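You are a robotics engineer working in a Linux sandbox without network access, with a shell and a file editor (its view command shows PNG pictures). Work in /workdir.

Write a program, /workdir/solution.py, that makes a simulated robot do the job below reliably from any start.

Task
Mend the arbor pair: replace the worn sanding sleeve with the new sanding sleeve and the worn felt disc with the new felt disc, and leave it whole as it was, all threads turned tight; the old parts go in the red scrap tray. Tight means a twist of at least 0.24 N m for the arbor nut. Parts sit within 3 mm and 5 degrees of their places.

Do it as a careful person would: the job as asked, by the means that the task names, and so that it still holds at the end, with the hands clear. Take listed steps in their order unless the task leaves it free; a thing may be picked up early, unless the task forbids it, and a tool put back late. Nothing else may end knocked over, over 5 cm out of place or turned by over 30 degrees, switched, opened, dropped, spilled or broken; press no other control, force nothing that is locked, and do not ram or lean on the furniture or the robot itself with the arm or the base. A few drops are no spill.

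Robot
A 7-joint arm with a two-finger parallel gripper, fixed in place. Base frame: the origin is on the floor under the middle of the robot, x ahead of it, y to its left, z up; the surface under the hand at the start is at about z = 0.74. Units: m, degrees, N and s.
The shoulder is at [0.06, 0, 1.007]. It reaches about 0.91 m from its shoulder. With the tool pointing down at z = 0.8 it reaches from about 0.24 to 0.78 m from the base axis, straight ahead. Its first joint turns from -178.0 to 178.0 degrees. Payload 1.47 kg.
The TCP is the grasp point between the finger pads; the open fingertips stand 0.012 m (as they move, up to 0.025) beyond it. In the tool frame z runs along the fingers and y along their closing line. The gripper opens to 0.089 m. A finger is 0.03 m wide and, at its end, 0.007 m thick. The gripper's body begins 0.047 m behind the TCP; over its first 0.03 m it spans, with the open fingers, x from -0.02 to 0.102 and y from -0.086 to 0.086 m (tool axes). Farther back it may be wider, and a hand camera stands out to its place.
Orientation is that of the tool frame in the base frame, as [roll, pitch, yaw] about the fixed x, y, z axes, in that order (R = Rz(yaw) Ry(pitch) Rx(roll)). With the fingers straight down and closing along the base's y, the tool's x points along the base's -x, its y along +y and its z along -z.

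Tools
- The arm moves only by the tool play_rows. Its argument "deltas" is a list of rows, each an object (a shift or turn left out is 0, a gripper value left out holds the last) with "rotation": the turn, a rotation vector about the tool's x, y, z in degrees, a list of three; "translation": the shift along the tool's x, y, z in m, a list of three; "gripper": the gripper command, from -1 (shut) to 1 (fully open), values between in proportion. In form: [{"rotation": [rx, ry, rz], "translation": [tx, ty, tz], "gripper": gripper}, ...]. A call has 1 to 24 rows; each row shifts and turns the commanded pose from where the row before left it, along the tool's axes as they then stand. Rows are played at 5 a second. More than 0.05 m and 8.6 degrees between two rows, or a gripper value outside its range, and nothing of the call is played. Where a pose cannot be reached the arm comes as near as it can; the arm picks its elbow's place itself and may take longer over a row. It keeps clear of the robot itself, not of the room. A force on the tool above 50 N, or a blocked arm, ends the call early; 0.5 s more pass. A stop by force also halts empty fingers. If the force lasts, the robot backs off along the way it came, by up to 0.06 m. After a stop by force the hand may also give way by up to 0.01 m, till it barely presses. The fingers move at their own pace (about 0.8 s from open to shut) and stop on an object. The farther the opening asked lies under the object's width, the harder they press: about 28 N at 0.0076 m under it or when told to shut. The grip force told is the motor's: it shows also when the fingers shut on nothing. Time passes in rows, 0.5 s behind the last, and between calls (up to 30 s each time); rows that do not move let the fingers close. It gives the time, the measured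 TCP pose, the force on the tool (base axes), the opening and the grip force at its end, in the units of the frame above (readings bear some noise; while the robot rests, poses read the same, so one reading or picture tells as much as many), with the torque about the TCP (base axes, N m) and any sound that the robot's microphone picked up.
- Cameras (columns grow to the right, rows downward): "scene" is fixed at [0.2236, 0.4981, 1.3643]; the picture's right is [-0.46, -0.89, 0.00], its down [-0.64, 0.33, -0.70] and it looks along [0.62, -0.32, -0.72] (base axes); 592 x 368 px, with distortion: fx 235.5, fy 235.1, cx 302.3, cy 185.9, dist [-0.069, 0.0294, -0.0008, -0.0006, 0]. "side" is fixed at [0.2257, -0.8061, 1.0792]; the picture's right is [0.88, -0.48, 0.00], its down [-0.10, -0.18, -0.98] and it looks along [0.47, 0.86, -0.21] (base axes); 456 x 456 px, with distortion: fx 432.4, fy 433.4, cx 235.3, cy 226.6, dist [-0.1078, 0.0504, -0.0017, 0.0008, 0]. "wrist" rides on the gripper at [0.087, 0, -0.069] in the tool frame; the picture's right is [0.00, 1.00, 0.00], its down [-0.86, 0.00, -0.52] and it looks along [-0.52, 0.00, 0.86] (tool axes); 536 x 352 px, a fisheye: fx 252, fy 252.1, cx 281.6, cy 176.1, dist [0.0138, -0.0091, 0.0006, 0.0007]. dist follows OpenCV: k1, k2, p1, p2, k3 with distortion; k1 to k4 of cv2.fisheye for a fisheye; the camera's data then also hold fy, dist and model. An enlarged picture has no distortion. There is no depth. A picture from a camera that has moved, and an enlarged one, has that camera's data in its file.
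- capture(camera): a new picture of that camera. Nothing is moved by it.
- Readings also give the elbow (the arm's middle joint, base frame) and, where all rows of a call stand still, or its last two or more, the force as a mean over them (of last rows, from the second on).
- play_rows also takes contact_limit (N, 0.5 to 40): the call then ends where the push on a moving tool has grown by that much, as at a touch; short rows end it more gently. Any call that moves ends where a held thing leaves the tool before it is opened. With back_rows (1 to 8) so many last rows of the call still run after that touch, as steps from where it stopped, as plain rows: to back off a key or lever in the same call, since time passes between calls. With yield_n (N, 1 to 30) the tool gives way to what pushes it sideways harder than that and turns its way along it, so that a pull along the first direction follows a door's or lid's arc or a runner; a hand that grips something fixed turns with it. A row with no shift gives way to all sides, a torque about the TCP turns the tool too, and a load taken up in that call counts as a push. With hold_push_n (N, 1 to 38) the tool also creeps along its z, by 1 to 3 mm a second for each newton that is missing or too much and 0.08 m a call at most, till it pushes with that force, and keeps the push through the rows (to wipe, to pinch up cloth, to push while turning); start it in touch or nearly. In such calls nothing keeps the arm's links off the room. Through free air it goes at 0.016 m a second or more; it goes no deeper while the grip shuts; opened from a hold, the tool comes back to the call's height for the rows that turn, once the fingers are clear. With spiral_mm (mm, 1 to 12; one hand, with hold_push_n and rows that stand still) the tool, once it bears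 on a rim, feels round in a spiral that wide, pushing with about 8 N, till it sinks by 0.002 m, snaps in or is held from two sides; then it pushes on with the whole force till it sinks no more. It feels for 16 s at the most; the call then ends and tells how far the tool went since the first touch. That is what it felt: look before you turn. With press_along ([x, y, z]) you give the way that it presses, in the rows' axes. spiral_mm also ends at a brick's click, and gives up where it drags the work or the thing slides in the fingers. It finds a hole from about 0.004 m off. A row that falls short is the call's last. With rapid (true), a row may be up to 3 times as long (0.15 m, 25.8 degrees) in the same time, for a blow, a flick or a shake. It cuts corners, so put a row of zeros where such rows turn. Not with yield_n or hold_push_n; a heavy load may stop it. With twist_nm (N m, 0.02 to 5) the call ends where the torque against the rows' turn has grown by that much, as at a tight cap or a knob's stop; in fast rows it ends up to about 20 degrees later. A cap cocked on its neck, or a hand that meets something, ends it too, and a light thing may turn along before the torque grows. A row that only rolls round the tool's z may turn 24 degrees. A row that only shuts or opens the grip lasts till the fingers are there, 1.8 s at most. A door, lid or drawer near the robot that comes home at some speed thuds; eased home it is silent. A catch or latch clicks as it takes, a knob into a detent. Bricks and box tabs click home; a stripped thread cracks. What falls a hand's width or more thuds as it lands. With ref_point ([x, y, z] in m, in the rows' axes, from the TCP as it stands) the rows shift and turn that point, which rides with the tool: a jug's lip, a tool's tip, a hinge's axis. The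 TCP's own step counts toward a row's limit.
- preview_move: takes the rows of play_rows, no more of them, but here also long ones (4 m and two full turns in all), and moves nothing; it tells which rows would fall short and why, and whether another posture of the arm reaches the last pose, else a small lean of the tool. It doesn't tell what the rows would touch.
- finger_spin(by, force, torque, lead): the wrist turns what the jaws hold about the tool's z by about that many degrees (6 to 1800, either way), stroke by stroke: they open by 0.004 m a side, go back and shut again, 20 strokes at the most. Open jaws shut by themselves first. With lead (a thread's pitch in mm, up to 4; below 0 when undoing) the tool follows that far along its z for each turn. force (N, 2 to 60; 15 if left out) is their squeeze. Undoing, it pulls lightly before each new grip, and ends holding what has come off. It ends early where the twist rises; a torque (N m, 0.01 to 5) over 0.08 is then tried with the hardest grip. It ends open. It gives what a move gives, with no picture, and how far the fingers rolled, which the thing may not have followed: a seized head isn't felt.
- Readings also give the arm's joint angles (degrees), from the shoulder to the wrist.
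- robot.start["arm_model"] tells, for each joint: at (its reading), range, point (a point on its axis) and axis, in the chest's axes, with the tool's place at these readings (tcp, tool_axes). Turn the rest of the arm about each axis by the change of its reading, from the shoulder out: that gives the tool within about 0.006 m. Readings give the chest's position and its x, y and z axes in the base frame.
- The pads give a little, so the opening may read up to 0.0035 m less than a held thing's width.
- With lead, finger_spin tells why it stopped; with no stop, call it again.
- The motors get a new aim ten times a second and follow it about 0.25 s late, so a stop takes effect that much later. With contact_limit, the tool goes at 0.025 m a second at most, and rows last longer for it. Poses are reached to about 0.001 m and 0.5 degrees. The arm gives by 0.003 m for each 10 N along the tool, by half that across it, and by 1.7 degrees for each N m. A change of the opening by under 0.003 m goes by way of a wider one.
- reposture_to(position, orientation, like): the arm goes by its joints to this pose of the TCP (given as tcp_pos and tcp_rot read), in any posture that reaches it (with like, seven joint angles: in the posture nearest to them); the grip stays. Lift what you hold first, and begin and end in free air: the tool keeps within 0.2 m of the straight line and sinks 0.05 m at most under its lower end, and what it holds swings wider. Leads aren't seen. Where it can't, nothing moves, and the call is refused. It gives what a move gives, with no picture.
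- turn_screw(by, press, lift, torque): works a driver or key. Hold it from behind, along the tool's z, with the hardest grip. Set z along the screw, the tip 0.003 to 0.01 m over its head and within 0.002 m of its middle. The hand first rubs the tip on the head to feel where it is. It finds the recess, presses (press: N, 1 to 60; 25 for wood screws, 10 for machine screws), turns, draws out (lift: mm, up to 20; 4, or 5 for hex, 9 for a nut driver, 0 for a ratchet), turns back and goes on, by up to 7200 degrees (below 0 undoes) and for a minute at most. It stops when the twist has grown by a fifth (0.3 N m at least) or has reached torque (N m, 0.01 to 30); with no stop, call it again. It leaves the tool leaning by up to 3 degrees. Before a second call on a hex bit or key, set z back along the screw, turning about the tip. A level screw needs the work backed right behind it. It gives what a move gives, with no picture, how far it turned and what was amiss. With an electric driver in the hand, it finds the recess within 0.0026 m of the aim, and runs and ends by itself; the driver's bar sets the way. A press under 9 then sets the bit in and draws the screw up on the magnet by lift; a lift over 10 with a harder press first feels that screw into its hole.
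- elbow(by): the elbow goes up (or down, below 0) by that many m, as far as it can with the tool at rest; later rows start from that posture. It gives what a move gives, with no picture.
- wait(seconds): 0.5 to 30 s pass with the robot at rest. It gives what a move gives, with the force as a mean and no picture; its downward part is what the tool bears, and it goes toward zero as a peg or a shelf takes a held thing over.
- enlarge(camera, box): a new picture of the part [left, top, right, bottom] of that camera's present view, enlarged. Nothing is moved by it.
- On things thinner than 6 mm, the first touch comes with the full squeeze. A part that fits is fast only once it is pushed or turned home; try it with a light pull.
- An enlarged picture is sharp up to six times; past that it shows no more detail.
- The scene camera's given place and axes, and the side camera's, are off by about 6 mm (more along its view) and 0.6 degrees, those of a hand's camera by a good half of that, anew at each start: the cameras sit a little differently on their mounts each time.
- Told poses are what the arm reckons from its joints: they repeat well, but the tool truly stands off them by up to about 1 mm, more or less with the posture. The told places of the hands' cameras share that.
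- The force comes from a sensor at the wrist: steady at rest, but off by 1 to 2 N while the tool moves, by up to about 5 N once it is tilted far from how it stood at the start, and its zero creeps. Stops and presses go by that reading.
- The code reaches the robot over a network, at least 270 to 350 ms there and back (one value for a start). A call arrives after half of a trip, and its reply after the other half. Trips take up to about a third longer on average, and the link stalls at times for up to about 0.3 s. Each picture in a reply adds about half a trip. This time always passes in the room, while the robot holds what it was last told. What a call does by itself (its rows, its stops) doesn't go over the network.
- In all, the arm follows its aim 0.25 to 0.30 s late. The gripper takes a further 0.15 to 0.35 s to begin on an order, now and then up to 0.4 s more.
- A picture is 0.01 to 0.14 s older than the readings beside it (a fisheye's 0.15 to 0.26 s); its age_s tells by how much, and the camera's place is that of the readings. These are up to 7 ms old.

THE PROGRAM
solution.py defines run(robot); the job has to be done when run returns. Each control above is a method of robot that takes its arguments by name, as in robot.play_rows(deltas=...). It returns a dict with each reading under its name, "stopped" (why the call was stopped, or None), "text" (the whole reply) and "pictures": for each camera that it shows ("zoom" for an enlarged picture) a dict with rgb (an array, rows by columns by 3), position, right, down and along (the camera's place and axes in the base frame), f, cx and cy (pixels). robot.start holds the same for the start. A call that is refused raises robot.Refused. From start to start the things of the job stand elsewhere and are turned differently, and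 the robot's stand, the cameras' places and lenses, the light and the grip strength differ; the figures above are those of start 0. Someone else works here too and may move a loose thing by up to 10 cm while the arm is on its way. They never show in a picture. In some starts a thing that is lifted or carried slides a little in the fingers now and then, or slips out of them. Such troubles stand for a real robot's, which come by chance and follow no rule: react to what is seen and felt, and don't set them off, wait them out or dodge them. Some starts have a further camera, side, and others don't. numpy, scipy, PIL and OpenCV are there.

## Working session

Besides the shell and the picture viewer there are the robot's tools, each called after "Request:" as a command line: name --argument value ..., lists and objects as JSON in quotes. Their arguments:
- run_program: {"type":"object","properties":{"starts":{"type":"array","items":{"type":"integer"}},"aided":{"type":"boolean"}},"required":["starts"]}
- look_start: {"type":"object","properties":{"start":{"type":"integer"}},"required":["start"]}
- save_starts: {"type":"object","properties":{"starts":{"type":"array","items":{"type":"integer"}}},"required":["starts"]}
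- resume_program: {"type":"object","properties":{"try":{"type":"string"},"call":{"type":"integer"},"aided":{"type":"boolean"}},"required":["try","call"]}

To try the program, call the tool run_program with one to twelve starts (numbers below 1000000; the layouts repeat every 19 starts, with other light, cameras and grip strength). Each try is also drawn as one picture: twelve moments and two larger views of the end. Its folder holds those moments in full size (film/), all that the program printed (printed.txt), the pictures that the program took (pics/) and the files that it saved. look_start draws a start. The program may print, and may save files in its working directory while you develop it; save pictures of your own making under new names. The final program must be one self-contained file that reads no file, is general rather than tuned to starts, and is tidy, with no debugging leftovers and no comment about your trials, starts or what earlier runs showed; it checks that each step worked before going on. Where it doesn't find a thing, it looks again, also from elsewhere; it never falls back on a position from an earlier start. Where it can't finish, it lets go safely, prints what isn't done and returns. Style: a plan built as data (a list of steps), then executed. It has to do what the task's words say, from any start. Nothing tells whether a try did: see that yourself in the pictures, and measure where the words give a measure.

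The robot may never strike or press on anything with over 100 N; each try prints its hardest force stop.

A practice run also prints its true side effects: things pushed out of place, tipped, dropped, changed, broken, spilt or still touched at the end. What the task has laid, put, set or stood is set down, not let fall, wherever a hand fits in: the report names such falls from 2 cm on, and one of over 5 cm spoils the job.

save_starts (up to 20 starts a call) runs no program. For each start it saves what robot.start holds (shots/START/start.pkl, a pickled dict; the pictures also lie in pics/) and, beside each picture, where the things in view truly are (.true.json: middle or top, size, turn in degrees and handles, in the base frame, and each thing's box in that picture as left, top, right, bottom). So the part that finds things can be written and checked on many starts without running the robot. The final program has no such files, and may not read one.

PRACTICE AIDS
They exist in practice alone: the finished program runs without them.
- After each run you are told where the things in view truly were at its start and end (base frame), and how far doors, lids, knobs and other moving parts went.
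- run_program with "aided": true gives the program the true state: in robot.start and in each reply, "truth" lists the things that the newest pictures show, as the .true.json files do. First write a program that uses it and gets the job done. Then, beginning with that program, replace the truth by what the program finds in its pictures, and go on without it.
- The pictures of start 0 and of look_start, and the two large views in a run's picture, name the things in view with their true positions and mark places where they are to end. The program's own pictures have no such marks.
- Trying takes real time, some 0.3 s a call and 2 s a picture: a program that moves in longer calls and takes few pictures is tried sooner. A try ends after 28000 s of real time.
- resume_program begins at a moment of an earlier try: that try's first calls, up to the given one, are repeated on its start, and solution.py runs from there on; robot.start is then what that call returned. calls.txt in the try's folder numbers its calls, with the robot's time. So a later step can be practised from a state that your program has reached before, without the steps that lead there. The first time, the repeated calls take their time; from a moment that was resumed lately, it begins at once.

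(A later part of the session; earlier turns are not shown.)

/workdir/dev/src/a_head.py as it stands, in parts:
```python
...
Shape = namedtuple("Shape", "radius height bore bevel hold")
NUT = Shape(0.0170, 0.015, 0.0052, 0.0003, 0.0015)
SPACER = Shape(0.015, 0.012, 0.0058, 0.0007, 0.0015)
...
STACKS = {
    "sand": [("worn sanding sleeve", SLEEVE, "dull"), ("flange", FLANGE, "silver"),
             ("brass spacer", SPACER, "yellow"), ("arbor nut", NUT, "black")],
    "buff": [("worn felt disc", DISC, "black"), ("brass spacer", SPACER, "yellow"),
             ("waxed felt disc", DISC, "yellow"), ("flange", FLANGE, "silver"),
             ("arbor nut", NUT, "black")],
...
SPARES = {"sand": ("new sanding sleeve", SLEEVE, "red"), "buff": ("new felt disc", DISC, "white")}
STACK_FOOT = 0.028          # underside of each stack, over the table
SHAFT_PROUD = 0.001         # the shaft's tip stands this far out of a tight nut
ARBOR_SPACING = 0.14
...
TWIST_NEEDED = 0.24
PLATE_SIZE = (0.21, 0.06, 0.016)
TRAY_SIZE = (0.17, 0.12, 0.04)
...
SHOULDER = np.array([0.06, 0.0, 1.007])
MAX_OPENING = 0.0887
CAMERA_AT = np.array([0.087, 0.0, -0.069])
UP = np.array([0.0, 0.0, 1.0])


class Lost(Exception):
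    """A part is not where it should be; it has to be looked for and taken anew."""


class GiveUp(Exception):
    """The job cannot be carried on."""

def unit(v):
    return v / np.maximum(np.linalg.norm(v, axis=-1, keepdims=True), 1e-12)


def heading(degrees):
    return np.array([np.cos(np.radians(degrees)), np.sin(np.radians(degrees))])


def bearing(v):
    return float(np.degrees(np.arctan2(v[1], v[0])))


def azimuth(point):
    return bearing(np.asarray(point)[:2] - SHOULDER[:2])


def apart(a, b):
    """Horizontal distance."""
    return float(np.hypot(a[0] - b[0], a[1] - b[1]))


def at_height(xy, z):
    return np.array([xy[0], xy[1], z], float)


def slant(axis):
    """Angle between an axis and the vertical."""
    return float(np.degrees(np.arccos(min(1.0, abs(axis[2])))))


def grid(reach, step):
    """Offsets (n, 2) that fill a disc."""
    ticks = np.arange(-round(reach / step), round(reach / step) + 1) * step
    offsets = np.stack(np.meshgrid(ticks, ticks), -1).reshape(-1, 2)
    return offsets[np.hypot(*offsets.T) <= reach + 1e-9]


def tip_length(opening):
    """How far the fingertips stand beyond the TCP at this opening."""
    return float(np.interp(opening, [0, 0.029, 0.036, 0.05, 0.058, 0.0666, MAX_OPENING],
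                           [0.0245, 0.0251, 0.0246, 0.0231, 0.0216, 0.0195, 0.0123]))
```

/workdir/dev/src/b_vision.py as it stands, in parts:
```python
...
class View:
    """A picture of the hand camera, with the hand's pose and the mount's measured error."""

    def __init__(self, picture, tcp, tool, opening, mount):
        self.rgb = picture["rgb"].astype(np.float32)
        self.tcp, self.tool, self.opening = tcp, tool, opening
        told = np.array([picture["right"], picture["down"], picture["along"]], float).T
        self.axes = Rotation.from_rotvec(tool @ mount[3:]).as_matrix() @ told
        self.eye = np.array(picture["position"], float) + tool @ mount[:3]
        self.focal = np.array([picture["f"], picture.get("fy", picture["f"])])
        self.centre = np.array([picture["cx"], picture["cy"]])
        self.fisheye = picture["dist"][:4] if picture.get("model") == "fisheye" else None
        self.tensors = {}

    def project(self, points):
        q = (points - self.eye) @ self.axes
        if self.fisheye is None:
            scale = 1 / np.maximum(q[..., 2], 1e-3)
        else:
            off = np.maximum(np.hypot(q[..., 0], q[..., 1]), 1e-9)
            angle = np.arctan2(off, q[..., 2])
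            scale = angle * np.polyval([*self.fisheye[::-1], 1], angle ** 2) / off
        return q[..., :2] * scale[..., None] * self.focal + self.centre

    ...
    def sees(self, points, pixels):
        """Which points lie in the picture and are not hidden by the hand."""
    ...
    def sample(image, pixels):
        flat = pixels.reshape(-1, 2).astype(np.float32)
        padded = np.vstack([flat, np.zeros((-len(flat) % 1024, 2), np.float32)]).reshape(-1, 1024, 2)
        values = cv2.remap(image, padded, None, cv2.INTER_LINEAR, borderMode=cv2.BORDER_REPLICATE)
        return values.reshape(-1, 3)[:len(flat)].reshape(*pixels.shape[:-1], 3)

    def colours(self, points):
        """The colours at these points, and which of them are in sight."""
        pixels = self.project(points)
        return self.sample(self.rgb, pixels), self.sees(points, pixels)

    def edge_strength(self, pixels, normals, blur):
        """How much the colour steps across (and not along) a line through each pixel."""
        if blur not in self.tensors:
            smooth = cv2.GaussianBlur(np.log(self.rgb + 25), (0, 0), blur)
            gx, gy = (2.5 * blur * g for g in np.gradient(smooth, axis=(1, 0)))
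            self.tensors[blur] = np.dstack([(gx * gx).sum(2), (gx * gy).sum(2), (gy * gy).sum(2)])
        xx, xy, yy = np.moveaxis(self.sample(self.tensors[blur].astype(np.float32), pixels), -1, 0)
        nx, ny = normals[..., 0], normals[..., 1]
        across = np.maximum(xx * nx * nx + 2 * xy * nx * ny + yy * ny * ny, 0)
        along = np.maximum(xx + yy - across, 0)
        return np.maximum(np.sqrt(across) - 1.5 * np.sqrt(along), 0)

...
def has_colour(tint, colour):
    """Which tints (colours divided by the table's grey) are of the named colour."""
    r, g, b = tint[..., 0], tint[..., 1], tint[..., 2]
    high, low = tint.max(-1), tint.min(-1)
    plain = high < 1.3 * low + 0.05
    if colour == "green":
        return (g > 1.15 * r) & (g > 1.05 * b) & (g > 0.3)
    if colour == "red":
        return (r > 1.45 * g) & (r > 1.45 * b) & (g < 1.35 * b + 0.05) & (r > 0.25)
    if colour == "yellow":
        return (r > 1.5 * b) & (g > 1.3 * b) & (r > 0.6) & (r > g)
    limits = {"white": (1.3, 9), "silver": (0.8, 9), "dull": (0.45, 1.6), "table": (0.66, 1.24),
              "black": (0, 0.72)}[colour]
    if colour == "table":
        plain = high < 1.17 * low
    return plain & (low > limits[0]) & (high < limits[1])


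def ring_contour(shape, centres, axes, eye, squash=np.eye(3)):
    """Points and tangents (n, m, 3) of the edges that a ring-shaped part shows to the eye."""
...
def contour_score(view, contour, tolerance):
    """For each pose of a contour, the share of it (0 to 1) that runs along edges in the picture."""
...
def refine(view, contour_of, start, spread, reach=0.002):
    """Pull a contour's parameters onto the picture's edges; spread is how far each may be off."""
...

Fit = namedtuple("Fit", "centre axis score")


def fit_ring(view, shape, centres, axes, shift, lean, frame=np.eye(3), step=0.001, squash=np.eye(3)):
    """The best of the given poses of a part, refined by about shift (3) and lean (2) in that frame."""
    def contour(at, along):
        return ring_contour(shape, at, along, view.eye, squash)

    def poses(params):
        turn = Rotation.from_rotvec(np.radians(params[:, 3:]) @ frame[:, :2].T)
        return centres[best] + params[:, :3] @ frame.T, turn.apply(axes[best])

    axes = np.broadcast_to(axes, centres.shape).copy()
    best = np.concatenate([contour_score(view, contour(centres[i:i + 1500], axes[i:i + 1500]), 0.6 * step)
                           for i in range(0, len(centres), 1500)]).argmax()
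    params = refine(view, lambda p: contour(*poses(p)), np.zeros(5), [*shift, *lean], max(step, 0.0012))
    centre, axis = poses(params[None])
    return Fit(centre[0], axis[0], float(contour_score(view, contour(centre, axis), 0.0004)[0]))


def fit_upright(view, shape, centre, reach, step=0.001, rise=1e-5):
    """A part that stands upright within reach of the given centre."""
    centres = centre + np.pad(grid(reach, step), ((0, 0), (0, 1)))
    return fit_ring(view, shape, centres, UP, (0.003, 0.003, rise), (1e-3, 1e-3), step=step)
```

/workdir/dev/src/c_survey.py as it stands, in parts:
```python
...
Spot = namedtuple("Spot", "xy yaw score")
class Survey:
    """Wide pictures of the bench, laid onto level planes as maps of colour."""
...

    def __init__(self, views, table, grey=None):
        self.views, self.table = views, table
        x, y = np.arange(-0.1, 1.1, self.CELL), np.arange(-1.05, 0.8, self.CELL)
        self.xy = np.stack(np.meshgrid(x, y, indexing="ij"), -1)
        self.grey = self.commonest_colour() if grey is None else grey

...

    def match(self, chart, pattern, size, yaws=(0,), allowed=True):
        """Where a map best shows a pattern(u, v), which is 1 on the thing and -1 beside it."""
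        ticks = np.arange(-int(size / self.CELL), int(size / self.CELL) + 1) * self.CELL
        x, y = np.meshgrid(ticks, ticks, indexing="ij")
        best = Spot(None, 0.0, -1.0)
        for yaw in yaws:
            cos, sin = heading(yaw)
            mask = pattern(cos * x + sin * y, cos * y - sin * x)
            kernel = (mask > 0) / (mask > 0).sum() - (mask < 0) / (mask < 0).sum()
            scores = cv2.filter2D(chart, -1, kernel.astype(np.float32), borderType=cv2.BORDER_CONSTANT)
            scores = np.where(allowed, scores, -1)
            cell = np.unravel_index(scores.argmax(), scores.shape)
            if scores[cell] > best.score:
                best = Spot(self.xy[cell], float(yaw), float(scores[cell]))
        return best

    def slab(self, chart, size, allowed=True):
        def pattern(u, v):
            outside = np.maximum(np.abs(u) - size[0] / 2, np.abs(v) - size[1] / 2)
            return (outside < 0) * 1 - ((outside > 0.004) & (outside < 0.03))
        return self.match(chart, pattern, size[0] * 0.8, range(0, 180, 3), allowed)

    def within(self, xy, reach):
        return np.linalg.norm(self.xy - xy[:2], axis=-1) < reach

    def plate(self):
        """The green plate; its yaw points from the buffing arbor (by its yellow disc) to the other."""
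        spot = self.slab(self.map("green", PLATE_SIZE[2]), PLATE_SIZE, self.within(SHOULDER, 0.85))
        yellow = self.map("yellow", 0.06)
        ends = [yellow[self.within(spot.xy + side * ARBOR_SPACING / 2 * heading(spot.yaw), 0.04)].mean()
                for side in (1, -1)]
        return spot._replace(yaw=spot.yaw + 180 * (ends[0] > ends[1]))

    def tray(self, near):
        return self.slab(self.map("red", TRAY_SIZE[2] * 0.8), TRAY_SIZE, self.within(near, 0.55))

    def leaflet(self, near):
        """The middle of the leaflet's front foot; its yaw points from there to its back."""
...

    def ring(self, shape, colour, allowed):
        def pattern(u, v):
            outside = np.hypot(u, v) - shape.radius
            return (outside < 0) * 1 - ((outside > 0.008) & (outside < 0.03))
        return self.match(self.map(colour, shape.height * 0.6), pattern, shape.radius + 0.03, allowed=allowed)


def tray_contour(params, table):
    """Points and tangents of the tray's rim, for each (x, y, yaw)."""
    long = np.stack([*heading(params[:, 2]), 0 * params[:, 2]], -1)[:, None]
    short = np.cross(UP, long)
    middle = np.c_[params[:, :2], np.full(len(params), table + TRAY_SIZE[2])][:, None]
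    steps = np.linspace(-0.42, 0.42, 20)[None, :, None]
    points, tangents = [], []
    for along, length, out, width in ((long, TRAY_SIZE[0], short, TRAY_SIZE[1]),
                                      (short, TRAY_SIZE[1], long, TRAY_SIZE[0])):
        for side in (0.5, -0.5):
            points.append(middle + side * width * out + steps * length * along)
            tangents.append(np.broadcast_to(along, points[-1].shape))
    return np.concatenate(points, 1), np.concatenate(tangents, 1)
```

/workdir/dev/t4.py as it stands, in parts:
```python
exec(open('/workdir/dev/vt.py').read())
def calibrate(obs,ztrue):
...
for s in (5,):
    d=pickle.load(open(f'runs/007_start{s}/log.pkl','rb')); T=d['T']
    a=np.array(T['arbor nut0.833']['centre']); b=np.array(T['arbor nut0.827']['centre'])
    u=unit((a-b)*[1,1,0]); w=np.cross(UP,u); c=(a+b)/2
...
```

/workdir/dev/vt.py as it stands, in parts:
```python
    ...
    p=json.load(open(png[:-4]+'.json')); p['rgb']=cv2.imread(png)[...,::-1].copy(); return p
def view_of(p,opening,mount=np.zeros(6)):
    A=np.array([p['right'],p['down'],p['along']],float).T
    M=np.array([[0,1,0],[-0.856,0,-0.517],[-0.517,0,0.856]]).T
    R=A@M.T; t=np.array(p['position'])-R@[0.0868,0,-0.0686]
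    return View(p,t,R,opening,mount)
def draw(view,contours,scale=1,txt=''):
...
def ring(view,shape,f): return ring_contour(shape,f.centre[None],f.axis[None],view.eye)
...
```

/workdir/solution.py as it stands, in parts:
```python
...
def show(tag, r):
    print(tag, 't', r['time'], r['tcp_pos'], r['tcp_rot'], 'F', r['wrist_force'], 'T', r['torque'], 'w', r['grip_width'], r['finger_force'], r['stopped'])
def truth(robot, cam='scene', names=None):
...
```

View /workdir/dev/m.png

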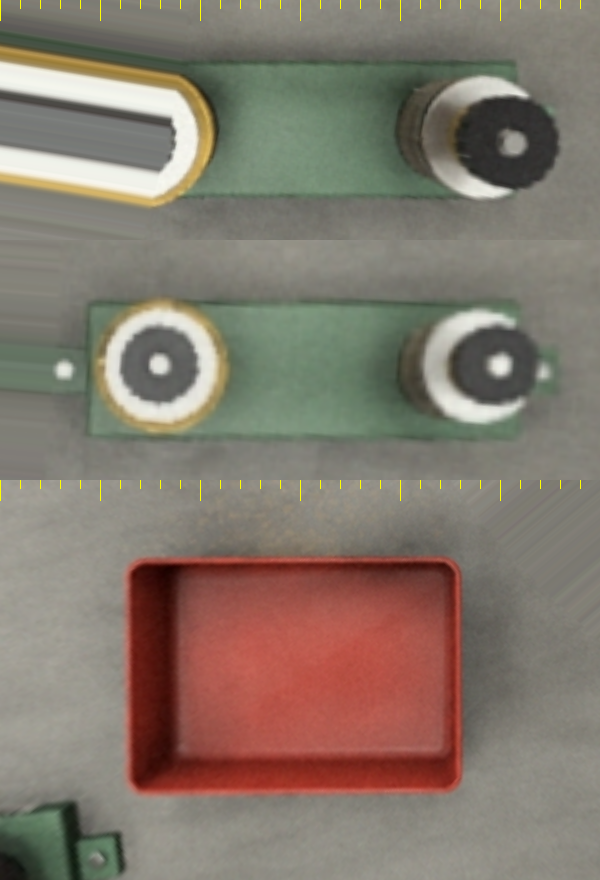

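```bash
cd /workdir/dev/src && python3 - <<'E'
s=open('a_head.py').read()
s=s.replace('NUT = Shape(0.0170, 0.015, 0.0052, 0.0003, 0.0015)','NUT = Shape(0.017, 0.015, 0.0052, 0.0003, 0.003)')
s=s.replace('PLATE_SIZE = (0.21, 0.06, 0.016)','PLATE_SIZE = (0.215, 0.068, 0.02)')
s=s.replace('''UP = np.array([0.0, 0.0, 1.0])
''','''UP = np.array([0.0, 0.0, 1.0])
# The hand's turn is the way its camera looks, counted from the direction away from the shoulder.
TURN_RANGE = (20, 300)
STROKE = (50, 290)          # the turns between which the hand works a nut
GOOD_FIT = 0.5              # the least score at which a part counts as seen in a close picture
''')
s=s.replace('''def grid(reach, step):
    """Offsets (n, 2) that fill a disc."""
    ticks = np.arange(-round(reach / step), round(reach / step) + 1) * step
    offsets = np.stack(np.meshgrid(ticks, ticks), -1).reshape(-1, 2)
    return offsets[np.hypot(*offsets.T) <= reach + 1e-9]
''','''def combinations(*values):
    """One row for each combination of the values."""
    return np.stack(np.meshgrid(*values, indexing="ij"), -1).reshape(-1, len(values)).astype(float)


def grid(reach, step):
    """Level offsets (n, 3) that fill a disc."""
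    ticks = np.arange(-round(reach / step), round(reach / step) + 1) * step
    offsets = combinations(ticks, ticks, [0])
    return offsets[np.linalg.norm(offsets, axis=1) <= reach + 1e-9]


def half_extent(shape, axes):
    """How far a part with such an axis reaches below its centre."""
    cos = np.minimum(np.abs(axes[..., 2]), 1)
    return shape.height / 2 * cos + shape.radius * np.sqrt(1 - cos ** 2)
''')
s=s.replace('''def slant(axis):
    """Angle between an axis and the vertical."""
    return float(np.degrees(np.arccos(min(1.0, abs(axis[2])))))
''','''def slant(axes):
    """Angle between an axis and z."""
    return np.degrees(np.arccos(np.minimum(np.abs(axes[..., 2]), 1)))
''')
s=s.replace('''def unit(v):''','''class Part:
    """A ring-shaped part, with its pose as last seen and its seat on its arbor."""

    def __init__(self, name, shape, colour, seat):
        self.name, self.shape, self.colour, self.seat = name, shape, colour, seat
        self.centre, self.axis = None, UP


class Arbor:
    """A shaft with its parts; seats and tip are heights over the table."""

    def __init__(self, name):
        self.xy, self.parts, seat = None, {}, STACK_FOOT
        for part_name, shape, colour in STACKS[name]:
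            self.parts[part_name] = self.nut = Part(part_name, shape, colour, seat)
            seat += shape.height
        self.worn = self.parts[STACKS[name][0][0]]
        self.spare = self.parts[SPARES[name][0]] = Part(*SPARES[name], STACK_FOOT)
        self.tip = seat + SHAFT_PROUD


def unit(v):''')
open('a_head.py','w').write(s)

s=open('b_vision.py').read()
a=s.index('    def __init__(self, picture'); b=s.index('    def project')
s=s[:a]+'''    def __init__(self, picture, tcp, tool, opening, mount, grey):
        self.picture, self.rgb = picture, picture["rgb"].astype(np.float32)
        self.tcp, self.tool, self.opening, self.grey = tcp, tool, opening, grey
        self.focal = np.array([picture["f"], picture.get("fy", picture["f"])])
        self.centre = np.array([picture["cx"], picture["cy"]])
        self.fisheye = picture["dist"][:4] if picture.get("model") == "fisheye" else None
        self.tensors = {}
        self.remount(mount)

    def remount(self, mount):
        """Correct the camera's told place by a shift and a turn (radians) in the tool frame."""
        told = np.array([self.picture[key] for key in ("right", "down", "along")], float).T
        self.axes = Rotation.from_rotvec(self.tool @ mount[3:]).as_matrix() @ told
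        self.eye = np.array(self.picture["position"], float) + self.tool @ mount[:3]

'''+s[b:]
s=s.replace('''    def colours(self, points):
        """The colours at these points, and which of them are in sight."""
        pixels = self.project(points)
        return self.sample(self.rgb, pixels), self.sees(points, pixels)
''','''    def tints(self, points):
        """The colours at these points divided by the table's grey, and which points are in sight."""
        pixels = self.project(points)
        return self.sample(self.rgb, pixels) / self.grey, self.sees(points, pixels)
''')
s=s.replace('"""Which tints (colours divided by the table\'s grey) are of the named colour."""','"""Which of the tints are of the named colour."""')
s=s.replace('''            self.tensors[blur] = np.dstack([(gx * gx).sum(2), (gx * gy).sum(2), (gy * gy).sum(2)])
        xx, xy, yy = np.moveaxis(self.sample(self.tensors[blur].astype(np.float32), pixels), -1, 0)''','''            self.tensors[blur] = np.dstack([g.sum(2) for g in (gx * gx, gx * gy, gy * gy)]).astype(np.float32)
        xx, xy, yy = np.moveaxis(self.sample(self.tensors[blur], pixels), -1, 0)''')
a=s.index('Fit = namedtuple')
s=s[:a]+'''Fit = namedtuple("Fit", "centre axis score")


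def rate(view, part, centres, axes, tolerance, squash=np.eye(3)):
    """How well (0 to 1) each pose of the part agrees with the picture, in outline and in colour."""
    shape, scores = part.shape, []
    for i in range(0, len(centres), 1500):
        middle, along = centres[i:i + 1500], axes[i:i + 1500]
        points, tangents = ring_contour(shape, middle, along, view.eye, squash)
        face = (points[:, 0:48:4] + points[:, 48:72:2]) / 2
        flank = (points[:, [46, 47, 0, 1, 2]] + points[:, [79, 80, 81, 83, 84]]) / 2
        tints, seen = view.tints(np.concatenate([face, flank], 1))
        share = (has_colour(tints, part.colour) & seen).sum(1) / np.maximum(seen.sum(1), 1)
        scores.append(contour_score(view, (points, tangents), tolerance) * np.minimum(0.3 + 2 * share, 1))
    return np.concatenate(scores)


def fit_part(view, part, centres, axes, step, shift, lean=(0, 0), frame=np.eye(3), squash=np.eye(3)):
    """The best of some poses (step apart), refined by about shift (3) and lean (2) in that frame."""
    def poses(params):
        turn = Rotation.from_rotvec(np.radians(params[:, 3:]) @ frame[:, :2].T)
        return centres[best] + params[:, :3] @ frame.T, turn.apply(axes[best])

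    axes = np.broadcast_to(axes, centres.shape).copy()
    best = rate(view, part, centres, axes, 0.6 * step, squash).argmax()
    params = refine(view, lambda p: ring_contour(part.shape, *poses(p), view.eye, squash), np.zeros(5),
                    [*shift, *lean], max(step, 0.0012))
    centre, axis = poses(params[None])
    return Fit(centre[0], axis[0], float(rate(view, part, centre, axis, 0.0004, squash)[0]))


def fit_upright(view, part, centre, reach, step=0.001, rise=0.0):
    """A part that stands upright within reach of the given centre."""
    return fit_part(view, part, centre + grid(reach, step), UP, step, (0.003, 0.003, rise))


def fit_tumbled(view, part, centres, floor=None):
    """A part in any attitude, near one of the centres; with a floor, it rests at that height."""
    angles = np.radians(combinations([12, 28, 48, 70, 90], range(0, 360, 24)))
    axes = np.c_[np.sin(angles[:, :1]) * np.c_[np.cos(angles[:, 1]), np.sin(angles[:, 1])], np.cos(angles[:, 0])]
    centres, axes = np.repeat(centres, len(axes), 0), np.tile(axes, (len(centres), 1))
    if floor is not None:
        centres[:, 2] = floor + half_extent(part.shape, axes)
    best = rate(view, part, centres, axes, 0.0025).argmax()
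    frame = np.linalg.svd(axes[best][None])[2][::-1].T
    leans = Rotation.from_rotvec(grid(0.22, 0.07) @ frame.T).apply(axes[best])
    shifts = grid(0.0045, 0.0015)
    return fit_part(view, part, np.repeat(centres[best] + shifts, len(leans), 0), np.tile(leans, (len(shifts), 1)),
                    0.002, (0.003, 0.003, 0.003), (5, 5), frame)


def fit_loose(view, part, xy, floor, reach, step=0.001):
    """A part that rests on a floor near xy: upright if that suits the picture, else in any attitude."""
    centre = at_height(xy, floor + part.shape.height / 2)
    fit = fit_upright(view, part, centre, reach, step)
    if fit.score < 0.68:
        tumbled = fit_tumbled(view, part, centre + grid(reach, 0.004), floor)
        if tumbled.score > fit.score + 0.08:
            return tumbled
    return fit


'''
open('b_vision.py','w').write(s)

s=open('c_survey.py').read()
a=s.index('    def __init__(self, views'); b=s.index('    def match(')
s=s[:a]+'''    def __init__(self, views, table):
        self.views, self.table = views, table
        x, y = np.arange(-0.1, 1.1, self.CELL), np.arange(-1.05, 0.8, self.CELL)
        self.xy = np.stack(np.meshgrid(x, y, indexing="ij"), -1)

    def plane(self, height):
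        return np.dstack([self.xy, np.full(self.xy.shape[:2], self.table + height)])

    def within(self, xy, reach):
        return np.linalg.norm(self.xy - xy[:2], axis=-1) < reach

    def table_tint(self):
        """The tint of most of the ground within the arm's reach."""
        points = self.plane(0)[self.within(SHOULDER, 0.69) & ~self.within(SHOULDER, 0.35)]
        tints = np.vstack([tint[seen] for tint, seen in (view.tints(points) for view in self.views)])
        return np.median(tints[tints.max(1) < 1.25 * tints.min(1)], 0)

    def map(self, colour, height):
        """For each cell, how surely that colour lies at that height; the steepest views count most."""
        points = self.plane(height)
        total, weights = 0.0, 1e-9
        for view in self.views:
            tints, seen = view.tints(points)
            weight = seen * unit(view.eye - points)[..., 2] ** 16
            shows = has_colour(tints, colour) & (has_colour(tints, "table") == (colour == "table"))
            total, weights = total + weight * shows, weights + weight
        return (total / weights).astype(np.float32)

    def steepest(self, point, count):
        """The views that show a point best."""
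        around = point + grid(0.02, 0.02)
        views = [view for view in self.views if view.sees(around, view.project(around)).all()]
        return sorted(views, key=lambda view: -unit(view.eye - point)[2])[:count]

'''+s[b:]
s=s.replace('''    def within(self, xy, reach):
        return np.linalg.norm(self.xy - xy[:2], axis=-1) < reach

    def plate(self):
        """The green plate; its yaw points from the buffing arbor (by its yellow disc) to the other."""
        spot = self.slab(self.map("green", PLATE_SIZE[2]), PLATE_SIZE, self.within(SHOULDER, 0.85))
        yellow = self.map("yellow", 0.06)
        ends = [yellow[self.within(spot.xy + side * ARBOR_SPACING / 2 * heading(spot.yaw), 0.04)].mean()
                for side in (1, -1)]
        return spot._replace(yaw=spot.yaw + 180 * (ends[0] > ends[1]))
''','''    def arbor_pair(self, sand, buff):
        """The middle between the nuts on the green plate; the yaw points from buff to sand."""
        plate = self.slab(self.map("green", PLATE_SIZE[2]), PLATE_SIZE, self.within(SHOULDER, 0.85))
        ends, score = [], 1.0
        for side in (1, -1):
            height = self.table + (sand.nut.seat + buff.nut.seat + NUT.height) / 2
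            guess = at_height(plate.xy + side * ARBOR_SPACING / 2 * heading(plate.yaw), height)
            fits = [fit_upright(view, sand.nut, guess, 0.06, 0.002) for view in self.steepest(guess, 1)]
            ends.append(fits[0].centre[:2] if fits else guess[:2])
            score = min(score, fits[0].score if fits else 0.0)
        yellow = self.map("yellow", 0.06)
        ends.sort(key=lambda end: yellow[self.within(end, 0.045)].sum())
        spaced = abs(apart(*ends) - ARBOR_SPACING) < 0.015
        return Spot((ends[0] + ends[1]) / 2, bearing(ends[0] - ends[1]), score * spaced * (plate.score > 0.25))
''')
a=s.index('    def ring(self'); b=s.index('def tray_contour')
s=s[:a]+'''    def find(self, part, allowed, floor_at):
        """The likeliest pose of a loose part among the blobs of its colour, or None."""
        def pattern(u, v):
            outside = np.hypot(u, v) - part.shape.radius
            return (outside < 0) * 1 - ((outside > 0.008) & (outside < 0.022))

        chart, fits = self.map(part.colour, part.shape.height * 0.6), []
        for _ in range(6):
            blob = self.match(chart, pattern, part.shape.radius + 0.022, allowed=allowed)
            if blob.score < 0.08:
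                break
            allowed = allowed & ~self.within(blob.xy, 0.025)
            floor = floor_at(blob.xy)
            fits += [fit_loose(view, part, blob.xy, floor, 0.018, 0.002)
                     for view in self.steepest(at_height(blob.xy, floor), 2)]
            if any(fit.score > 0.72 for fit in fits):
                break
        return max((fit for fit in fits if fit.score > 0.4), key=lambda fit: fit.score, default=None)


'''+s[b:]
open('c_survey.py','w').write(s)
E
cd /workdir; sed -i 's/return View(p,t,R,opening,mount)/return View(p,t,R,opening,mount,grey)/; s/def view_of(p,opening,mount=np.zeros(6))/def view_of(p,opening,mount=np.zeros(6),grey=np.array([146.,144,141]))/' dev/vt.py; cat > dev/t3.py <<'E'
exec(open('/workdir/dev/vt.py').read())
for s in (1,3,5,15):
    d=pickle.load(open(f'runs/007_start{s}/log.pkl','rb')); T=d['T']
    views=[view_of(e['pic'],MAX_OPENING,grey=np.ones(3)) for e in d['log'] if e['tag']=='survey']
    t=time.time(); S=Survey(views,0.74); g=S.table_tint()
    for v in views: v.grey=g
    A={k:Arbor(k) for k in STACKS}
    pl=S.arbor_pair(A['sand'],A['buff']); tr=S.tray(pl.xy); lf=S.leaflet(pl.xy)
    a=np.array(T['arbor nut0.833']['centre'][:2]); b=np.array(T['arbor nut0.827']['centre'][:2])
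    print(s,g,'plate',(pl.xy-(a+b)/2)*1000,round(pl.yaw-bearing(a-b),1),round(pl.score,2))
    for k in A.values():
        r=S.find(k.spare,S.within(pl.xy,0.6)&((S.xy-lf.xy)@heading(lf.yaw)<0),lambda xy:0.74); print('  ',k.spare.name,(r.centre-T[k.spare.name]['centre'])*1000,r.axis,round(r.score,2))
    print('  time',time.time()-t)
E
python3 dev/t3.py
```

```text
1 [127.56 131.03 137.77] plate [1.93 0.25] -1.2 0.79
   new sanding sleeve [ 3.75 -4.15  0.  ] [0. 0. 1.] 0.82
   new felt disc [1.95 1.75 0.  ] [0. 0. 1.] 0.85
  time 4.548548460006714
3 [146.08 145.29 144.54] plate [-3.85  1.93] -1.3 0.8
   new sanding sleeve [-127.4  -478.73   11.5 ] [ 0.63 -0.34  0.69] 0.61
   new felt disc [-3.26 -0.97  0.  ] [0. 0. 1.] 0.81
  time 4.4922425746917725
5 [146.94 144.23 136.94] plate [-4.28  1.33] 0.2 0.8
   new sanding sleeve [  30.94 -188.59   11.08] [-0.12  0.96  0.26] 0.66
   new felt disc [-5.22  0.54  0.  ] [0. 0. 1.] 0.78
  time 5.12192440032959
15 [153.06 151.08 145.81] plate [-5.48 -2.16] -1.4 0.82
   new sanding sleeve [-6.14 -5.59  0.  ] [0. 0. 1.] 0.79
   new felt disc [-5.42 -4.89  0.  ] [0. 0. 1.] 0.88
  time 2.4014508724212646
```

```bash
cd /workdir/dev/src && cat > d_bench.py <<'E'
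# ---------------------------------------------------------------------------------- room to move
# A pose is [x, y, z, yaw, pitch] of the TCP: the camera looks along yaw, and with a pitch above
# zero the fingers lean that way too.

def tool_frames(poses):
    angles = np.stack([poses[..., 3], -poses[..., 4]], -1)
    return Rotation.from_euler("ZY", angles, degrees=True).as_matrix() * [-1, 1, -1]


def unwound(yaw, point):
    """The same yaw, counted so that the wrist gets there within its range."""
    return azimuth(point) + (yaw - azimuth(point) + 20) % 360 - 20


def raised(pose, by):
    return pose + np.array([0, 0, by, 0, 0])


def overreach(poses):
    """How far the wrist would have to stand beyond what the arm spans with ease."""
    axis = tool_frames(poses)[..., 2]
    flange = poses[..., :3] - 0.247 * axis - SHOULDER
    along = (flange * axis).sum(-1)
    across = np.linalg.norm(flange - along[..., None] * axis, axis=-1)
    return np.hypot(along, across - 0.076) - 0.628


def within_reach(poses):
    """The poses, drawn in toward the shoulder as far as the arm needs."""
    poses = poses.copy()
    for _ in range(3):
        poses[..., :2] -= np.maximum(overreach(poses), 0)[..., None] * unit(poses[..., :2] - SHOULDER[:2])
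    return poses


def hand_points(opening):
    """Points on the skin of the hand, in the tool frame."""
    tip, half = tip_length(opening), opening / 2
    fingers = [combinations([-0.015, 0, 0.015], [half + out, -half - out], [z]) for out, z in
               ((0, tip), (0.008, tip), (0.011, tip - 0.015), (0.014, tip - 0.032), (0.027, -0.028))]
    body = combinations(np.linspace(-0.02, 0.102, 8), np.linspace(-0.086, 0.086, 11), [-0.047])
    back = combinations(np.linspace(-0.045, 0.115, 4), np.linspace(-0.09, 0.09, 4), [-0.085])
    wrist = combinations([-0.07, 0, 0.07], [-0.07, 0, 0.07], [-0.15, -0.24])
    return np.vstack([*fingers, body, back, wrist])


def part_points(shape, centre, axis):
    """Points on both rims of a part."""
    sideways = np.linalg.svd(axis[None])[2][1:]
    rim = shape.radius * heading(np.arange(0, 360, 30)).T @ sideways
    return np.vstack([centre + rim + side * shape.height * axis for side in (-0.5, 0.5)])


def box_distance(points, spot, size):
    """How far the points lie outside a rectangle, seen from above (below zero: inside)."""
    offset = points[..., :2] - spot.xy
    return np.maximum(np.abs(offset @ heading(spot.yaw)) - size[0] / 2,
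                      np.abs(offset @ heading(spot.yaw + 90)) - size[1] / 2)


class Bench:
    """What stands on the table, as far as it is known."""

    def __init__(self):
        self.table = TABLE_GUESS
        self.plate = self.tray = self.leaflet = None
        self.arbors = {name: Arbor(name) for name in STACKS}

    def others(self, part):
        return [other for arbor in self.arbors.values() for other in arbor.parts.values()
                if other is not part and other.centre is not None]

    def seat_of(self, part, arbor):
        """Where the part's centre is when it sits in its place."""
        return at_height(arbor.xy, self.table + part.seat + part.shape.height / 2)

    def arbor_under(self, point):
        """The arbor that a point is over, or None."""
        return next((arbor for arbor in self.arbors.values() if apart(arbor.xy, point) < 0.024), None)

    def floor_at(self, xy):
        if box_distance(xy, self.plate, PLATE_SIZE) < 0:
            return self.table + PLATE_SIZE[2]
        return self.table + TRAY_FLOOR * (box_distance(xy, self.tray, TRAY_SIZE) < 0)

    def leaflet_distance(self, points):
        """The leaflet stands like a tent."""
        if self.leaflet is None:
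            return np.ones(points.shape[:-1])
        length, depth, height = LEAFLET_SIZE
        offset = points[..., :2] - self.leaflet.xy
        out, up = unit(np.array([height, depth / 2]))
        roof = (np.abs(offset @ heading(self.leaflet.yaw) - depth / 2) - depth / 2) * out
        return np.maximum(roof + (points[..., 2] - self.table) * up,
                          np.abs(offset @ heading(self.leaflet.yaw + 90)) - length / 2) - 0.004

    def clearance(self, poses, hull, part=None):
        """For each pose, the least gap between a hull (tool frame) and all things but that part."""
        points = poses[:, None, :3] + np.einsum("nij,mj->nmi", tool_frames(poses), hull)
        z = points[..., 2] - self.table
        gaps = [z + 0.02 * (hull[:, 2] > -0.04), self.leaflet_distance(points)]
        posts = [(other.centre, other.shape.radius + other.shape.height / 2 * np.hypot(*other.axis[:2]),
                  other.centre[2] + half_extent(other.shape, other.axis) - self.table)
                 for other in self.others(part)]
        if self.plate is not None:
            gaps.append(np.maximum(box_distance(points, self.plate, PLATE_SIZE), z - PLATE_SIZE[2]))
            gaps.append(np.maximum(box_distance(points, self.plate, (PLATE_SIZE[0] + 0.045, 0.025)), z - 0.012))
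            for arbor in self.arbors.values():
                posts += [(arbor.xy, 0.01, arbor.tip), (arbor.xy, 0.025, STACK_FOOT)]
            posts.append((self.arbors["sand"].xy, SLEEVE.bore, STACK_FOOT + SLEEVE.height))
        if self.tray is not None:
            wall = np.abs(box_distance(points, self.tray, TRAY_SIZE) + TRAY_WALL / 2) - TRAY_WALL / 2
            gaps.append(np.maximum(wall, z - TRAY_SIZE[2]))
        for xy, radius, top in posts:
            gaps.append(np.maximum(np.linalg.norm(points[..., :2] - xy[:2], axis=-1) - radius, z - top))
        return np.min(gaps, (0, 2))

    def choose(self, poses, costs, hull, part):
        """The cheapest of some poses, counting reach, the wrist's range and a lack of room."""
        turns = poses[:, 3] - np.degrees(np.arctan2(poses[:, 1] - SHOULDER[1], poses[:, 0] - SHOULDER[0]))
        usable = (turns > TURN_RANGE[0] - 1) & (turns < TURN_RANGE[1] + 1)
        usable &= (overreach(poses) < 0) & (overreach(raised(poses, 0.05)) < 0.003)
        poses, costs = poses[usable], (costs + 0.02 * np.abs(turns - 90))[usable]
        order, best, lowest = costs.argsort(), None, np.inf
        for first in range(0, len(order), 200):
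            batch = order[first:first + 200]
            if costs[batch[0]] >= lowest:
                break
            room = self.clearance(poses[batch], hull, part)
            totals = costs[batch] + 700 * np.maximum(0.013 - room, 0) + 8000 * np.maximum(0.004 - room, 0)
            if totals.min() < lowest:
                best, lowest = poses[batch[totals.argmin()]], totals.min()
        if best is None:
            raise GiveUp(f"the place for the {part.name} is out of reach")
        return best

    def route(self, start, goal, hull, part):
        """Poses from start to goal that keep low, but over everything in the way."""
        def polar(pose):
            return np.array([apart(pose, SHOULDER), azimuth(pose), *pose[2:]])

        span = max(apart(start, goal) / 0.012, np.abs(goal[3:] - start[3:]).max() / 6)
        path = np.linspace(polar(start), polar(goal), int(span) + 2)
        path[:, :2] = SHOULDER[:2] + path[:, :1] * heading(path[:, 1]).T
        path[:, 2] = min(start[2], goal[2])
        for _ in range(40):
            path = within_reach(path)
            lowest = path[:, 2] + (tool_frames(path)[:, 2] @ hull.T).min(1)
            tight = (self.clearance(path, hull, part) < 0.014) | (lowest < self.table + 0.03)
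            if not tight.any():
                break
            path[tight, 2] += 0.007
        along = np.r_[0, np.cumsum(np.hypot(*np.diff(path[:, :2], axis=0).T) + 0.002)]
        path[[0, -1], 2] = np.maximum(path[[0, -1], 2], [start[2], goal[2]])
        peaks = np.max([np.roll(np.pad(path[:, 2], 1), shift)[1:-1] for shift in (-1, 0, 1)], 0)
        path[:, 2] = (peaks - 0.8 * np.abs(along[:, None] - along)).max(1)
        return np.vstack([within_reach(path), goal])


E
cat > e_arm.py <<'E'
# ---------------------------------------------------------------------------------- the arm

class Arm:
    """Moves, grips and takes pictures; raises Lost as soon as a held part has left the fingers."""

    def __init__(self, robot):
        self.robot, self.mount, self.grey = robot, np.zeros(6), np.ones(3)
        self.lens = robot.start["pictures"]["wrist"]
        self.held = self.held_centre = self.held_axis = None
        self.note(robot.start)

    def note(self, reply):
        self.reply, self.opening = reply, reply["grip_width"]
        self.tcp = np.array(reply["tcp_pos"], float)
        self.tool = Rotation.from_euler("xyz", reply["tcp_rot"], degrees=True).as_matrix()
        yaw, pitch, _ = Rotation.from_matrix(self.tool * [-1, 1, -1]).as_euler("ZYX", degrees=True)
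        self.pose = np.array([*self.tcp, unwound(yaw, self.tcp), -pitch])

    @property
    def turn(self):
        return self.pose[3] - azimuth(self.tcp)

    def hull(self, opening=None):
        """Points on the hand and on what it holds, in the tool frame."""
        points = hand_points(self.opening if opening is None else opening)
        if self.held is None:
            return points
        return np.vstack([points, part_points(self.held.shape, self.held_centre, self.held_axis)])

    def play(self, rows, **options):
        """Play rows; true if the call was stopped early."""
        self.note(self.robot.play_rows(deltas=rows, **options))
        stopped = bool(self.reply["stopped"])
        if self.held is not None:
            if stopped and not options:
                self.note(self.robot.wait(seconds=1.0))
            self.held.centre = self.tcp + self.tool @ self.held_centre
            self.held.axis = self.tool @ self.held_axis
            if self.opening < self.held.shape.radius:
                part, self.held = self.held, None
                raise Lost(f"the {part.name} slipped out of the fingers")
        return stopped

    def glide(self, path, pace=0.04, **options):
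        """Follow poses, at most pace a row, easing in and out; true if stopped early."""
        path = np.vstack([self.pose, path])
        steps = np.diff(path, axis=0)
        lengths = np.maximum(np.linalg.norm(steps[:, :3], axis=1) / pace, np.hypot(*steps[:, 3:].T) / 7.5)
        marks = np.r_[0, np.cumsum(lengths + 1e-6)]
        calls = int(marks[-1] / 21) + 1
        count = int(marks[-1] / calls) + 3
        speeds = np.minimum(np.minimum(np.arange(count) + 0.5, count - 0.5 - np.arange(count)) / 2, 1)
        point, frame = self.tcp, self.tool
        for call in range(calls):
            stations = (call + np.cumsum(speeds) / speeds.sum()) * marks[-1] / calls
            poses = np.stack([np.interp(stations, marks, column) for column in path.T], -1)
            rows = []
            for pose, tool in zip(poses, tool_frames(poses)):
                turn = Rotation.from_matrix(frame.T @ tool).as_rotvec(degrees=True)
                rows.append({"translation": ((pose[:3] - point) @ frame).tolist(), "rotation": turn.tolist()})
                point, frame = pose[:3], tool
            if self.play(rows + [{}], **options):
                return True
        return False

    def settle(self, pose):
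        """Correct what a move has left over."""
        for _ in range(3):
            if np.abs(pose[:3] - self.tcp).max() < 0.0004 and np.abs(pose[3:] - self.pose[3:]).max() < 0.4:
                return
            self.glide(pose, 0.01)

    def feel_down(self, pose, pace=0.0015, limit=3.5):
        """Go down to a pose until something is touched; true if so."""
        if not self.glide(pose, pace, contact_limit=limit):
            return False
        return self.tcp[2] - pose[2] < 0.002 or self.glide(pose, 0.001, contact_limit=2.5)

    def grip(self, opening):
        """Set the fingers to an opening; zero shuts them with all their force."""
        self.play([{"gripper": float(np.clip(2 * opening / MAX_OPENING - 1, -1, 1))}])

    def let_go(self):
        part, self.held = self.held, None
        self.grip(2 * part.shape.radius + 0.014)

    def roll(self, degrees, rows, lead=0.0, **options):
        """Turn about the tool's z (above zero does a thread up); true if stopped early."""
        row = {"rotation": [0, 0, degrees / rows], "translation": [0, 0, lead * degrees / rows / 360]}
        return self.play([row] * rows, **options)

    def wind(self, turn):
        """Roll the open hand to a turn."""
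        degrees = float(self.turn - turn)
        self.roll(degrees, int(abs(degrees) / 23.9) + 1)

    def view_of(self, picture):
        return View(picture, self.tcp, self.tool, self.opening, self.mount, self.grey)

    def look(self):
        return self.view_of(self.robot.capture(camera="wrist")["pictures"]["wrist"])

    def zoom(self, point, radius):
        """An enlarged picture of what lies within radius of a point."""
        ray = (point - self.tcp) @ self.tool - CAMERA_AT - self.mount[:3]
        x, y, z = np.array([[0, 1, 0], [-0.856, 0, -0.517], [-0.517, 0, 0.856]]) @ ray
        middle = unit(np.array([x, y])) * np.arctan2(np.hypot(x, y), z) * self.lens["f"]
        size = np.array(self.lens["rgb"].shape[1::-1])
        half = int(np.clip(self.lens["f"] * radius / np.linalg.norm(ray), 45, 150))
        middle = np.clip(middle + [self.lens["cx"], self.lens["cy"]], half, size - half).astype(int)
        box = [int(value) for value in (*(middle - half), *(middle + half))]
        return self.view_of(self.robot.enlarge(camera="wrist", box=box)["pictures"]["zoom"])


E
cat > f_job.py <<'E'
# ---------------------------------------------------------------------------------- the work

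class Job:
    """The actions of the plan, and the handling that they share."""

    def __init__(self, robot):
        self.arm, self.bench = Arm(robot), Bench()
        self.overview = self.bare_table = None

    def travel(self, goal):
        arm = self.arm
        for _ in range(2):
            path = self.bench.route(arm.pose, goal, arm.hull(), arm.held)
            if not arm.glide(path, 0.045 if arm.held is None else 0.03):
                return
        raise GiveUp("the arm was stopped on its way")

    def over_arbor(self, arbor, z):
        """The pose for work on an arbor: the camera's side of the hand is along the plate."""
        yaw = unwound(self.bench.plate.yaw, arbor.xy)
        return np.array([*arbor.xy, z, np.clip(yaw, *(azimuth(arbor.xy) + np.array(STROKE))), 0])

    # ------------------------------------------------------------------------------ looking

    def sweep(self, radius=0.48, turn=90, azimuths=(-80, -55, -30, -5, 20)):
        """Wide pictures from an arc high over the bench."""
        arm, views = self.arm, []
        arm.grip(MAX_OPENING)
        for angle in sorted(azimuths, reverse=azimuth(arm.tcp) > np.mean(azimuths)):
            goal = np.array([*(SHOULDER[:2] + radius * heading(angle)), self.bench.table + 0.41, angle + turn, 0])
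            self.travel(np.array([*arm.tcp[:2], goal[2], *arm.pose[3:]]) if not views else goal)
            if not views:
                self.travel(goal)
            views.append(arm.look())
        return views

    def look_over(self, xy, turn, height):
        """A wide picture of the ground round a point."""
        yaw = azimuth(xy) + turn
        pose = np.array([*(xy[:2] - (0.5 * height - 0.065) * heading(yaw)), self.bench.table + height, yaw, 0])
        pose = within_reach(pose)
        while self.bench.clearance(pose[None], self.arm.hull(), self.arm.held)[0] < 0.025:
            pose = within_reach(raised(pose, 0.02))
        pose[3] = azimuth(pose) + np.clip(yaw - azimuth(pose), *TURN_RANGE)
        self.travel(pose)
        return self.arm.look()

    def open_ground(self, survey, part):
        """The cells of a survey where a loose part might lie."""
        bench = self.bench
        allowed = survey.within(SHOULDER, 0.92) & ~survey.within(SHOULDER, 0.24)
        if bench.leaflet is not None:
            offset = survey.xy - bench.leaflet.xy
            depth, aside = offset @ heading(bench.leaflet.yaw), np.abs(offset @ heading(bench.leaflet.yaw + 90))
            allowed &= (depth < 0) | (aside > LEAFLET_SIZE[0] / 2 + 0.25 * depth)
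        for arbor in bench.arbors.values():
            allowed &= ~survey.within(arbor.xy, 0.03)
        if part.colour == "red":
            allowed &= box_distance(survey.xy, bench.tray, TRAY_SIZE) > 0.015
        return allowed

    def inspect(self, part):
        """Look closely where a part should be; update its pose, and say whether it is there."""
        bench, shape = self.bench, part.shape
        view = self.arm.zoom(part.centre, shape.radius + 0.032)
        arbor = bench.arbor_under(part.centre)
        if arbor is None:
            fit = fit_loose(view, part, part.centre, bench.floor_at(part.centre), 0.016)
        else:
            fit = self.fit_on_arbor(view, part, arbor)
        if fit.score > GOOD_FIT:
            part.centre, part.axis = fit.centre, fit.axis
        return fit.score > GOOD_FIT

    def fit_on_arbor(self, view, part, arbor):
        """A part that sits in its seat, or is caught higher up on the arbor."""
        seat = self.bench.seat_of(part, arbor)
        seated = fit_upright(view, part, seat, 0.002, rise=0.0007)
        if seated.score > 0.66:
            return seated
        heights = np.arange(self.bench.table + STACK_FOOT, self.bench.table + arbor.tip + 0.02, 0.003)
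        centres = np.vstack([at_height(arbor.xy, z) + grid(0.004, 0.002) for z in heights])
        caught = fit_part(view, part, centres, UP, 0.002, (0.003, 0.003, 0.003), (4, 4))
        if caught.score < 0.66:
            centres = np.vstack([at_height(arbor.xy, z) + grid(0.012, 0.006) for z in heights[::2]])
            caught = max(caught, fit_tumbled(view, part, centres), key=lambda fit: fit.score)
        return caught if caught.score > seated.score + 0.06 else seated

    def search(self, part):
        """Look for a part that is not where it was: on an arbor, nearby, then all over the bench."""
        bench, near = self.bench, part.centre.copy()
        for arbor in bench.arbors.values():
            if apart(arbor.xy, near) < 0.04:
                self.arm.grip(MAX_OPENING)
                self.travel(self.over_arbor(arbor, bench.table + arbor.tip + 0.045))
                part.centre = at_height(arbor.xy, bench.table + arbor.tip - 0.025)
                if self.inspect(part):
                    return
        views, wrong = [], []
        for turn, height, reach in ((90, 0.26, 0.17), (210, 0.3, 0.22), (None, 0, 1.0), (290, 0.34, 1.0)):
            self.arm.grip(MAX_OPENING)
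            views += self.sweep() if turn is None else [self.look_over(near, turn, height)]
            survey = Survey(views, bench.table)
            for _ in range(2):
                allowed = self.open_ground(survey, part) & survey.within(near, reach)
                for centre in wrong:
                    allowed &= ~survey.within(centre, 0.02)
                fit = survey.find(part, allowed, bench.floor_at)
                if fit is None:
                    break
                part.centre, part.axis = fit.centre, fit.axis
                self.hover(part)
                if self.inspect(part):
                    return
                wrong.append(fit.centre)
        part.centre = None
        raise GiveUp(f"the {part.name} is not to be found")

    def look_in_hand(self):
        """Measure how the held part sits in the fingers, since it may have slid."""
        arm, part = self.arm, self.arm.held
        centre, axis = arm.tcp + arm.tool @ arm.held_centre, arm.tool @ arm.held_axis
        view = arm.zoom(centre, part.shape.radius + 0.024)
        pinch = np.clip(1 - arm.opening / (2 * part.shape.radius), 0, 0.08) * (part.shape is SLEEVE)
        squash = arm.tool @ np.diag([1 + pinch, 1 - pinch, 1]) @ arm.tool.T
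        line = centre + np.arange(-0.006, 0.0061, 0.0007)[:, None] * arm.tool[:, 0]
        fit = fit_part(view, part, line, axis, 0.001, (0.002, 0.001, 0.0002), (0, 1), arm.tool, squash)
        shifts = grid(0.015, 0.0015)[:, [0, 2, 1]] @ arm.tool.T
        leans = Rotation.from_rotvec(np.radians(np.arange(-36, 37, 6))[:, None] * arm.tool[:, 1]).apply(axis)
        slid = fit_part(view, part, np.repeat(centre + shifts, len(leans), 0), np.tile(leans, (len(shifts), 1)),
                        0.0015, (0.003, 0.001, 0.003), (1, 4), arm.tool, squash)
        if slid.score > fit.score + 0.04:
            fit = slid
        if fit.score > GOOD_FIT:
            arm.held_centre = (fit.centre - arm.tcp) @ arm.tool * [1, 0, 1]
            arm.held_axis = unit(fit.axis @ arm.tool * [1, 0, 1])
        return fit.score > GOOD_FIT

    def locate_tray(self):
        """Look at the tray anew, since it is loose."""
        bench = self.bench
        for turn, height in ((90, 0.2), (150, 0.28), (40, 0.33)):
            view = self.look_over(bench.tray.xy, turn, height)
            spot = Survey([view], bench.table).tray(bench.tray.xy, 0.2)
            if spot.score < 0.5:
                continue
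            params = refine(view, lambda p: tray_contour(p, bench.table), [*spot.xy, spot.yaw], [0.01, 0.01, 4], 0.004)
            shift = params[:2] - bench.tray.xy
            for other in bench.others(self.arm.held):
                if box_distance(other.centre, bench.tray, TRAY_SIZE) < 0:
                    other.centre[:2] += shift
            bench.tray = Spot(params[:2], params[2], spot.score)
            if np.hypot(*shift) < 0.015:
                return
        if spot.score < 0.5:
            raise GiveUp("the scrap tray is not to be found")

    # ------------------------------------------------------------------------------ gripping

    def grasp_pose(self, part):
        """Where the hand is to shut on a part: across its axis, with room round the hand."""
        bench, shape = self.bench, part.shape
        arbor, upright = bench.arbor_under(part.centre), slant(part.axis) < 8
        if arbor is not None and upright:
            z = part.centre[2] - shape.height / 2 + shape.hold + tip_length(2 * shape.radius)
            return np.array([*part.centre[:2], *self.over_arbor(arbor, z)[2:]])
        yaws = azimuth(part.centre) + np.arange(TURN_RANGE[0], TURN_RANGE[1] + 1, 10)
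        if not upright:
            yaws = [unwound(bearing(part.axis) + half, part.centre) for half in (0, 180)]
        poses = combinations([0], [0], [0], yaws, np.arange(-36, 37, 3))
        tools = tool_frames(poses)
        off_middle = 0.008 * np.clip(poses[:, 4] / 20, -1, 1)
        dip = (0.015 - np.abs(off_middle)) * np.abs(np.sin(np.radians(poses[:, 4])))
        depth = shape.height / 2 - shape.hold if upright else 0.007
        poses[:, :2] = part.centre[:2]
        poses[:, 2] = part.centre[2] - np.minimum(depth, half_extent(shape, part.axis) - 0.0015 - dip)
        poses[:, :3] -= tip_length(2 * shape.radius) * tools[..., 2] + off_middle[:, None] * tools[..., 0]
        askew = slant(np.einsum("i,nij->nj", part.axis, tools))
        return bench.choose(poses, askew + 5 * (askew > 2), hand_points(2 * shape.radius + 0.016), part)

    def hover(self, part):
        """Go over a part, ready to grip it and with the camera on it."""
        pose, opening = self.grasp_pose(part), 2 * part.shape.radius + 0.016
        if abs(self.arm.opening - opening) > 0.003:
            self.arm.grip(opening)
        arbor = self.bench.arbor_under(part.centre)
        top = max(part.centre[2] + half_extent(part.shape, part.axis), self.bench.table + 0.018)
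        z = top + 0.055 if arbor is None else max(top + 0.055, self.bench.table + arbor.tip + 0.035)
        self.travel(within_reach(raised(pose, z - pose[2])))

    def locate(self, part):
        """Hover over a part until two looks agree on its pose, since it may be moved meanwhile."""
        for _ in range(8):
            before = part.centre.copy()
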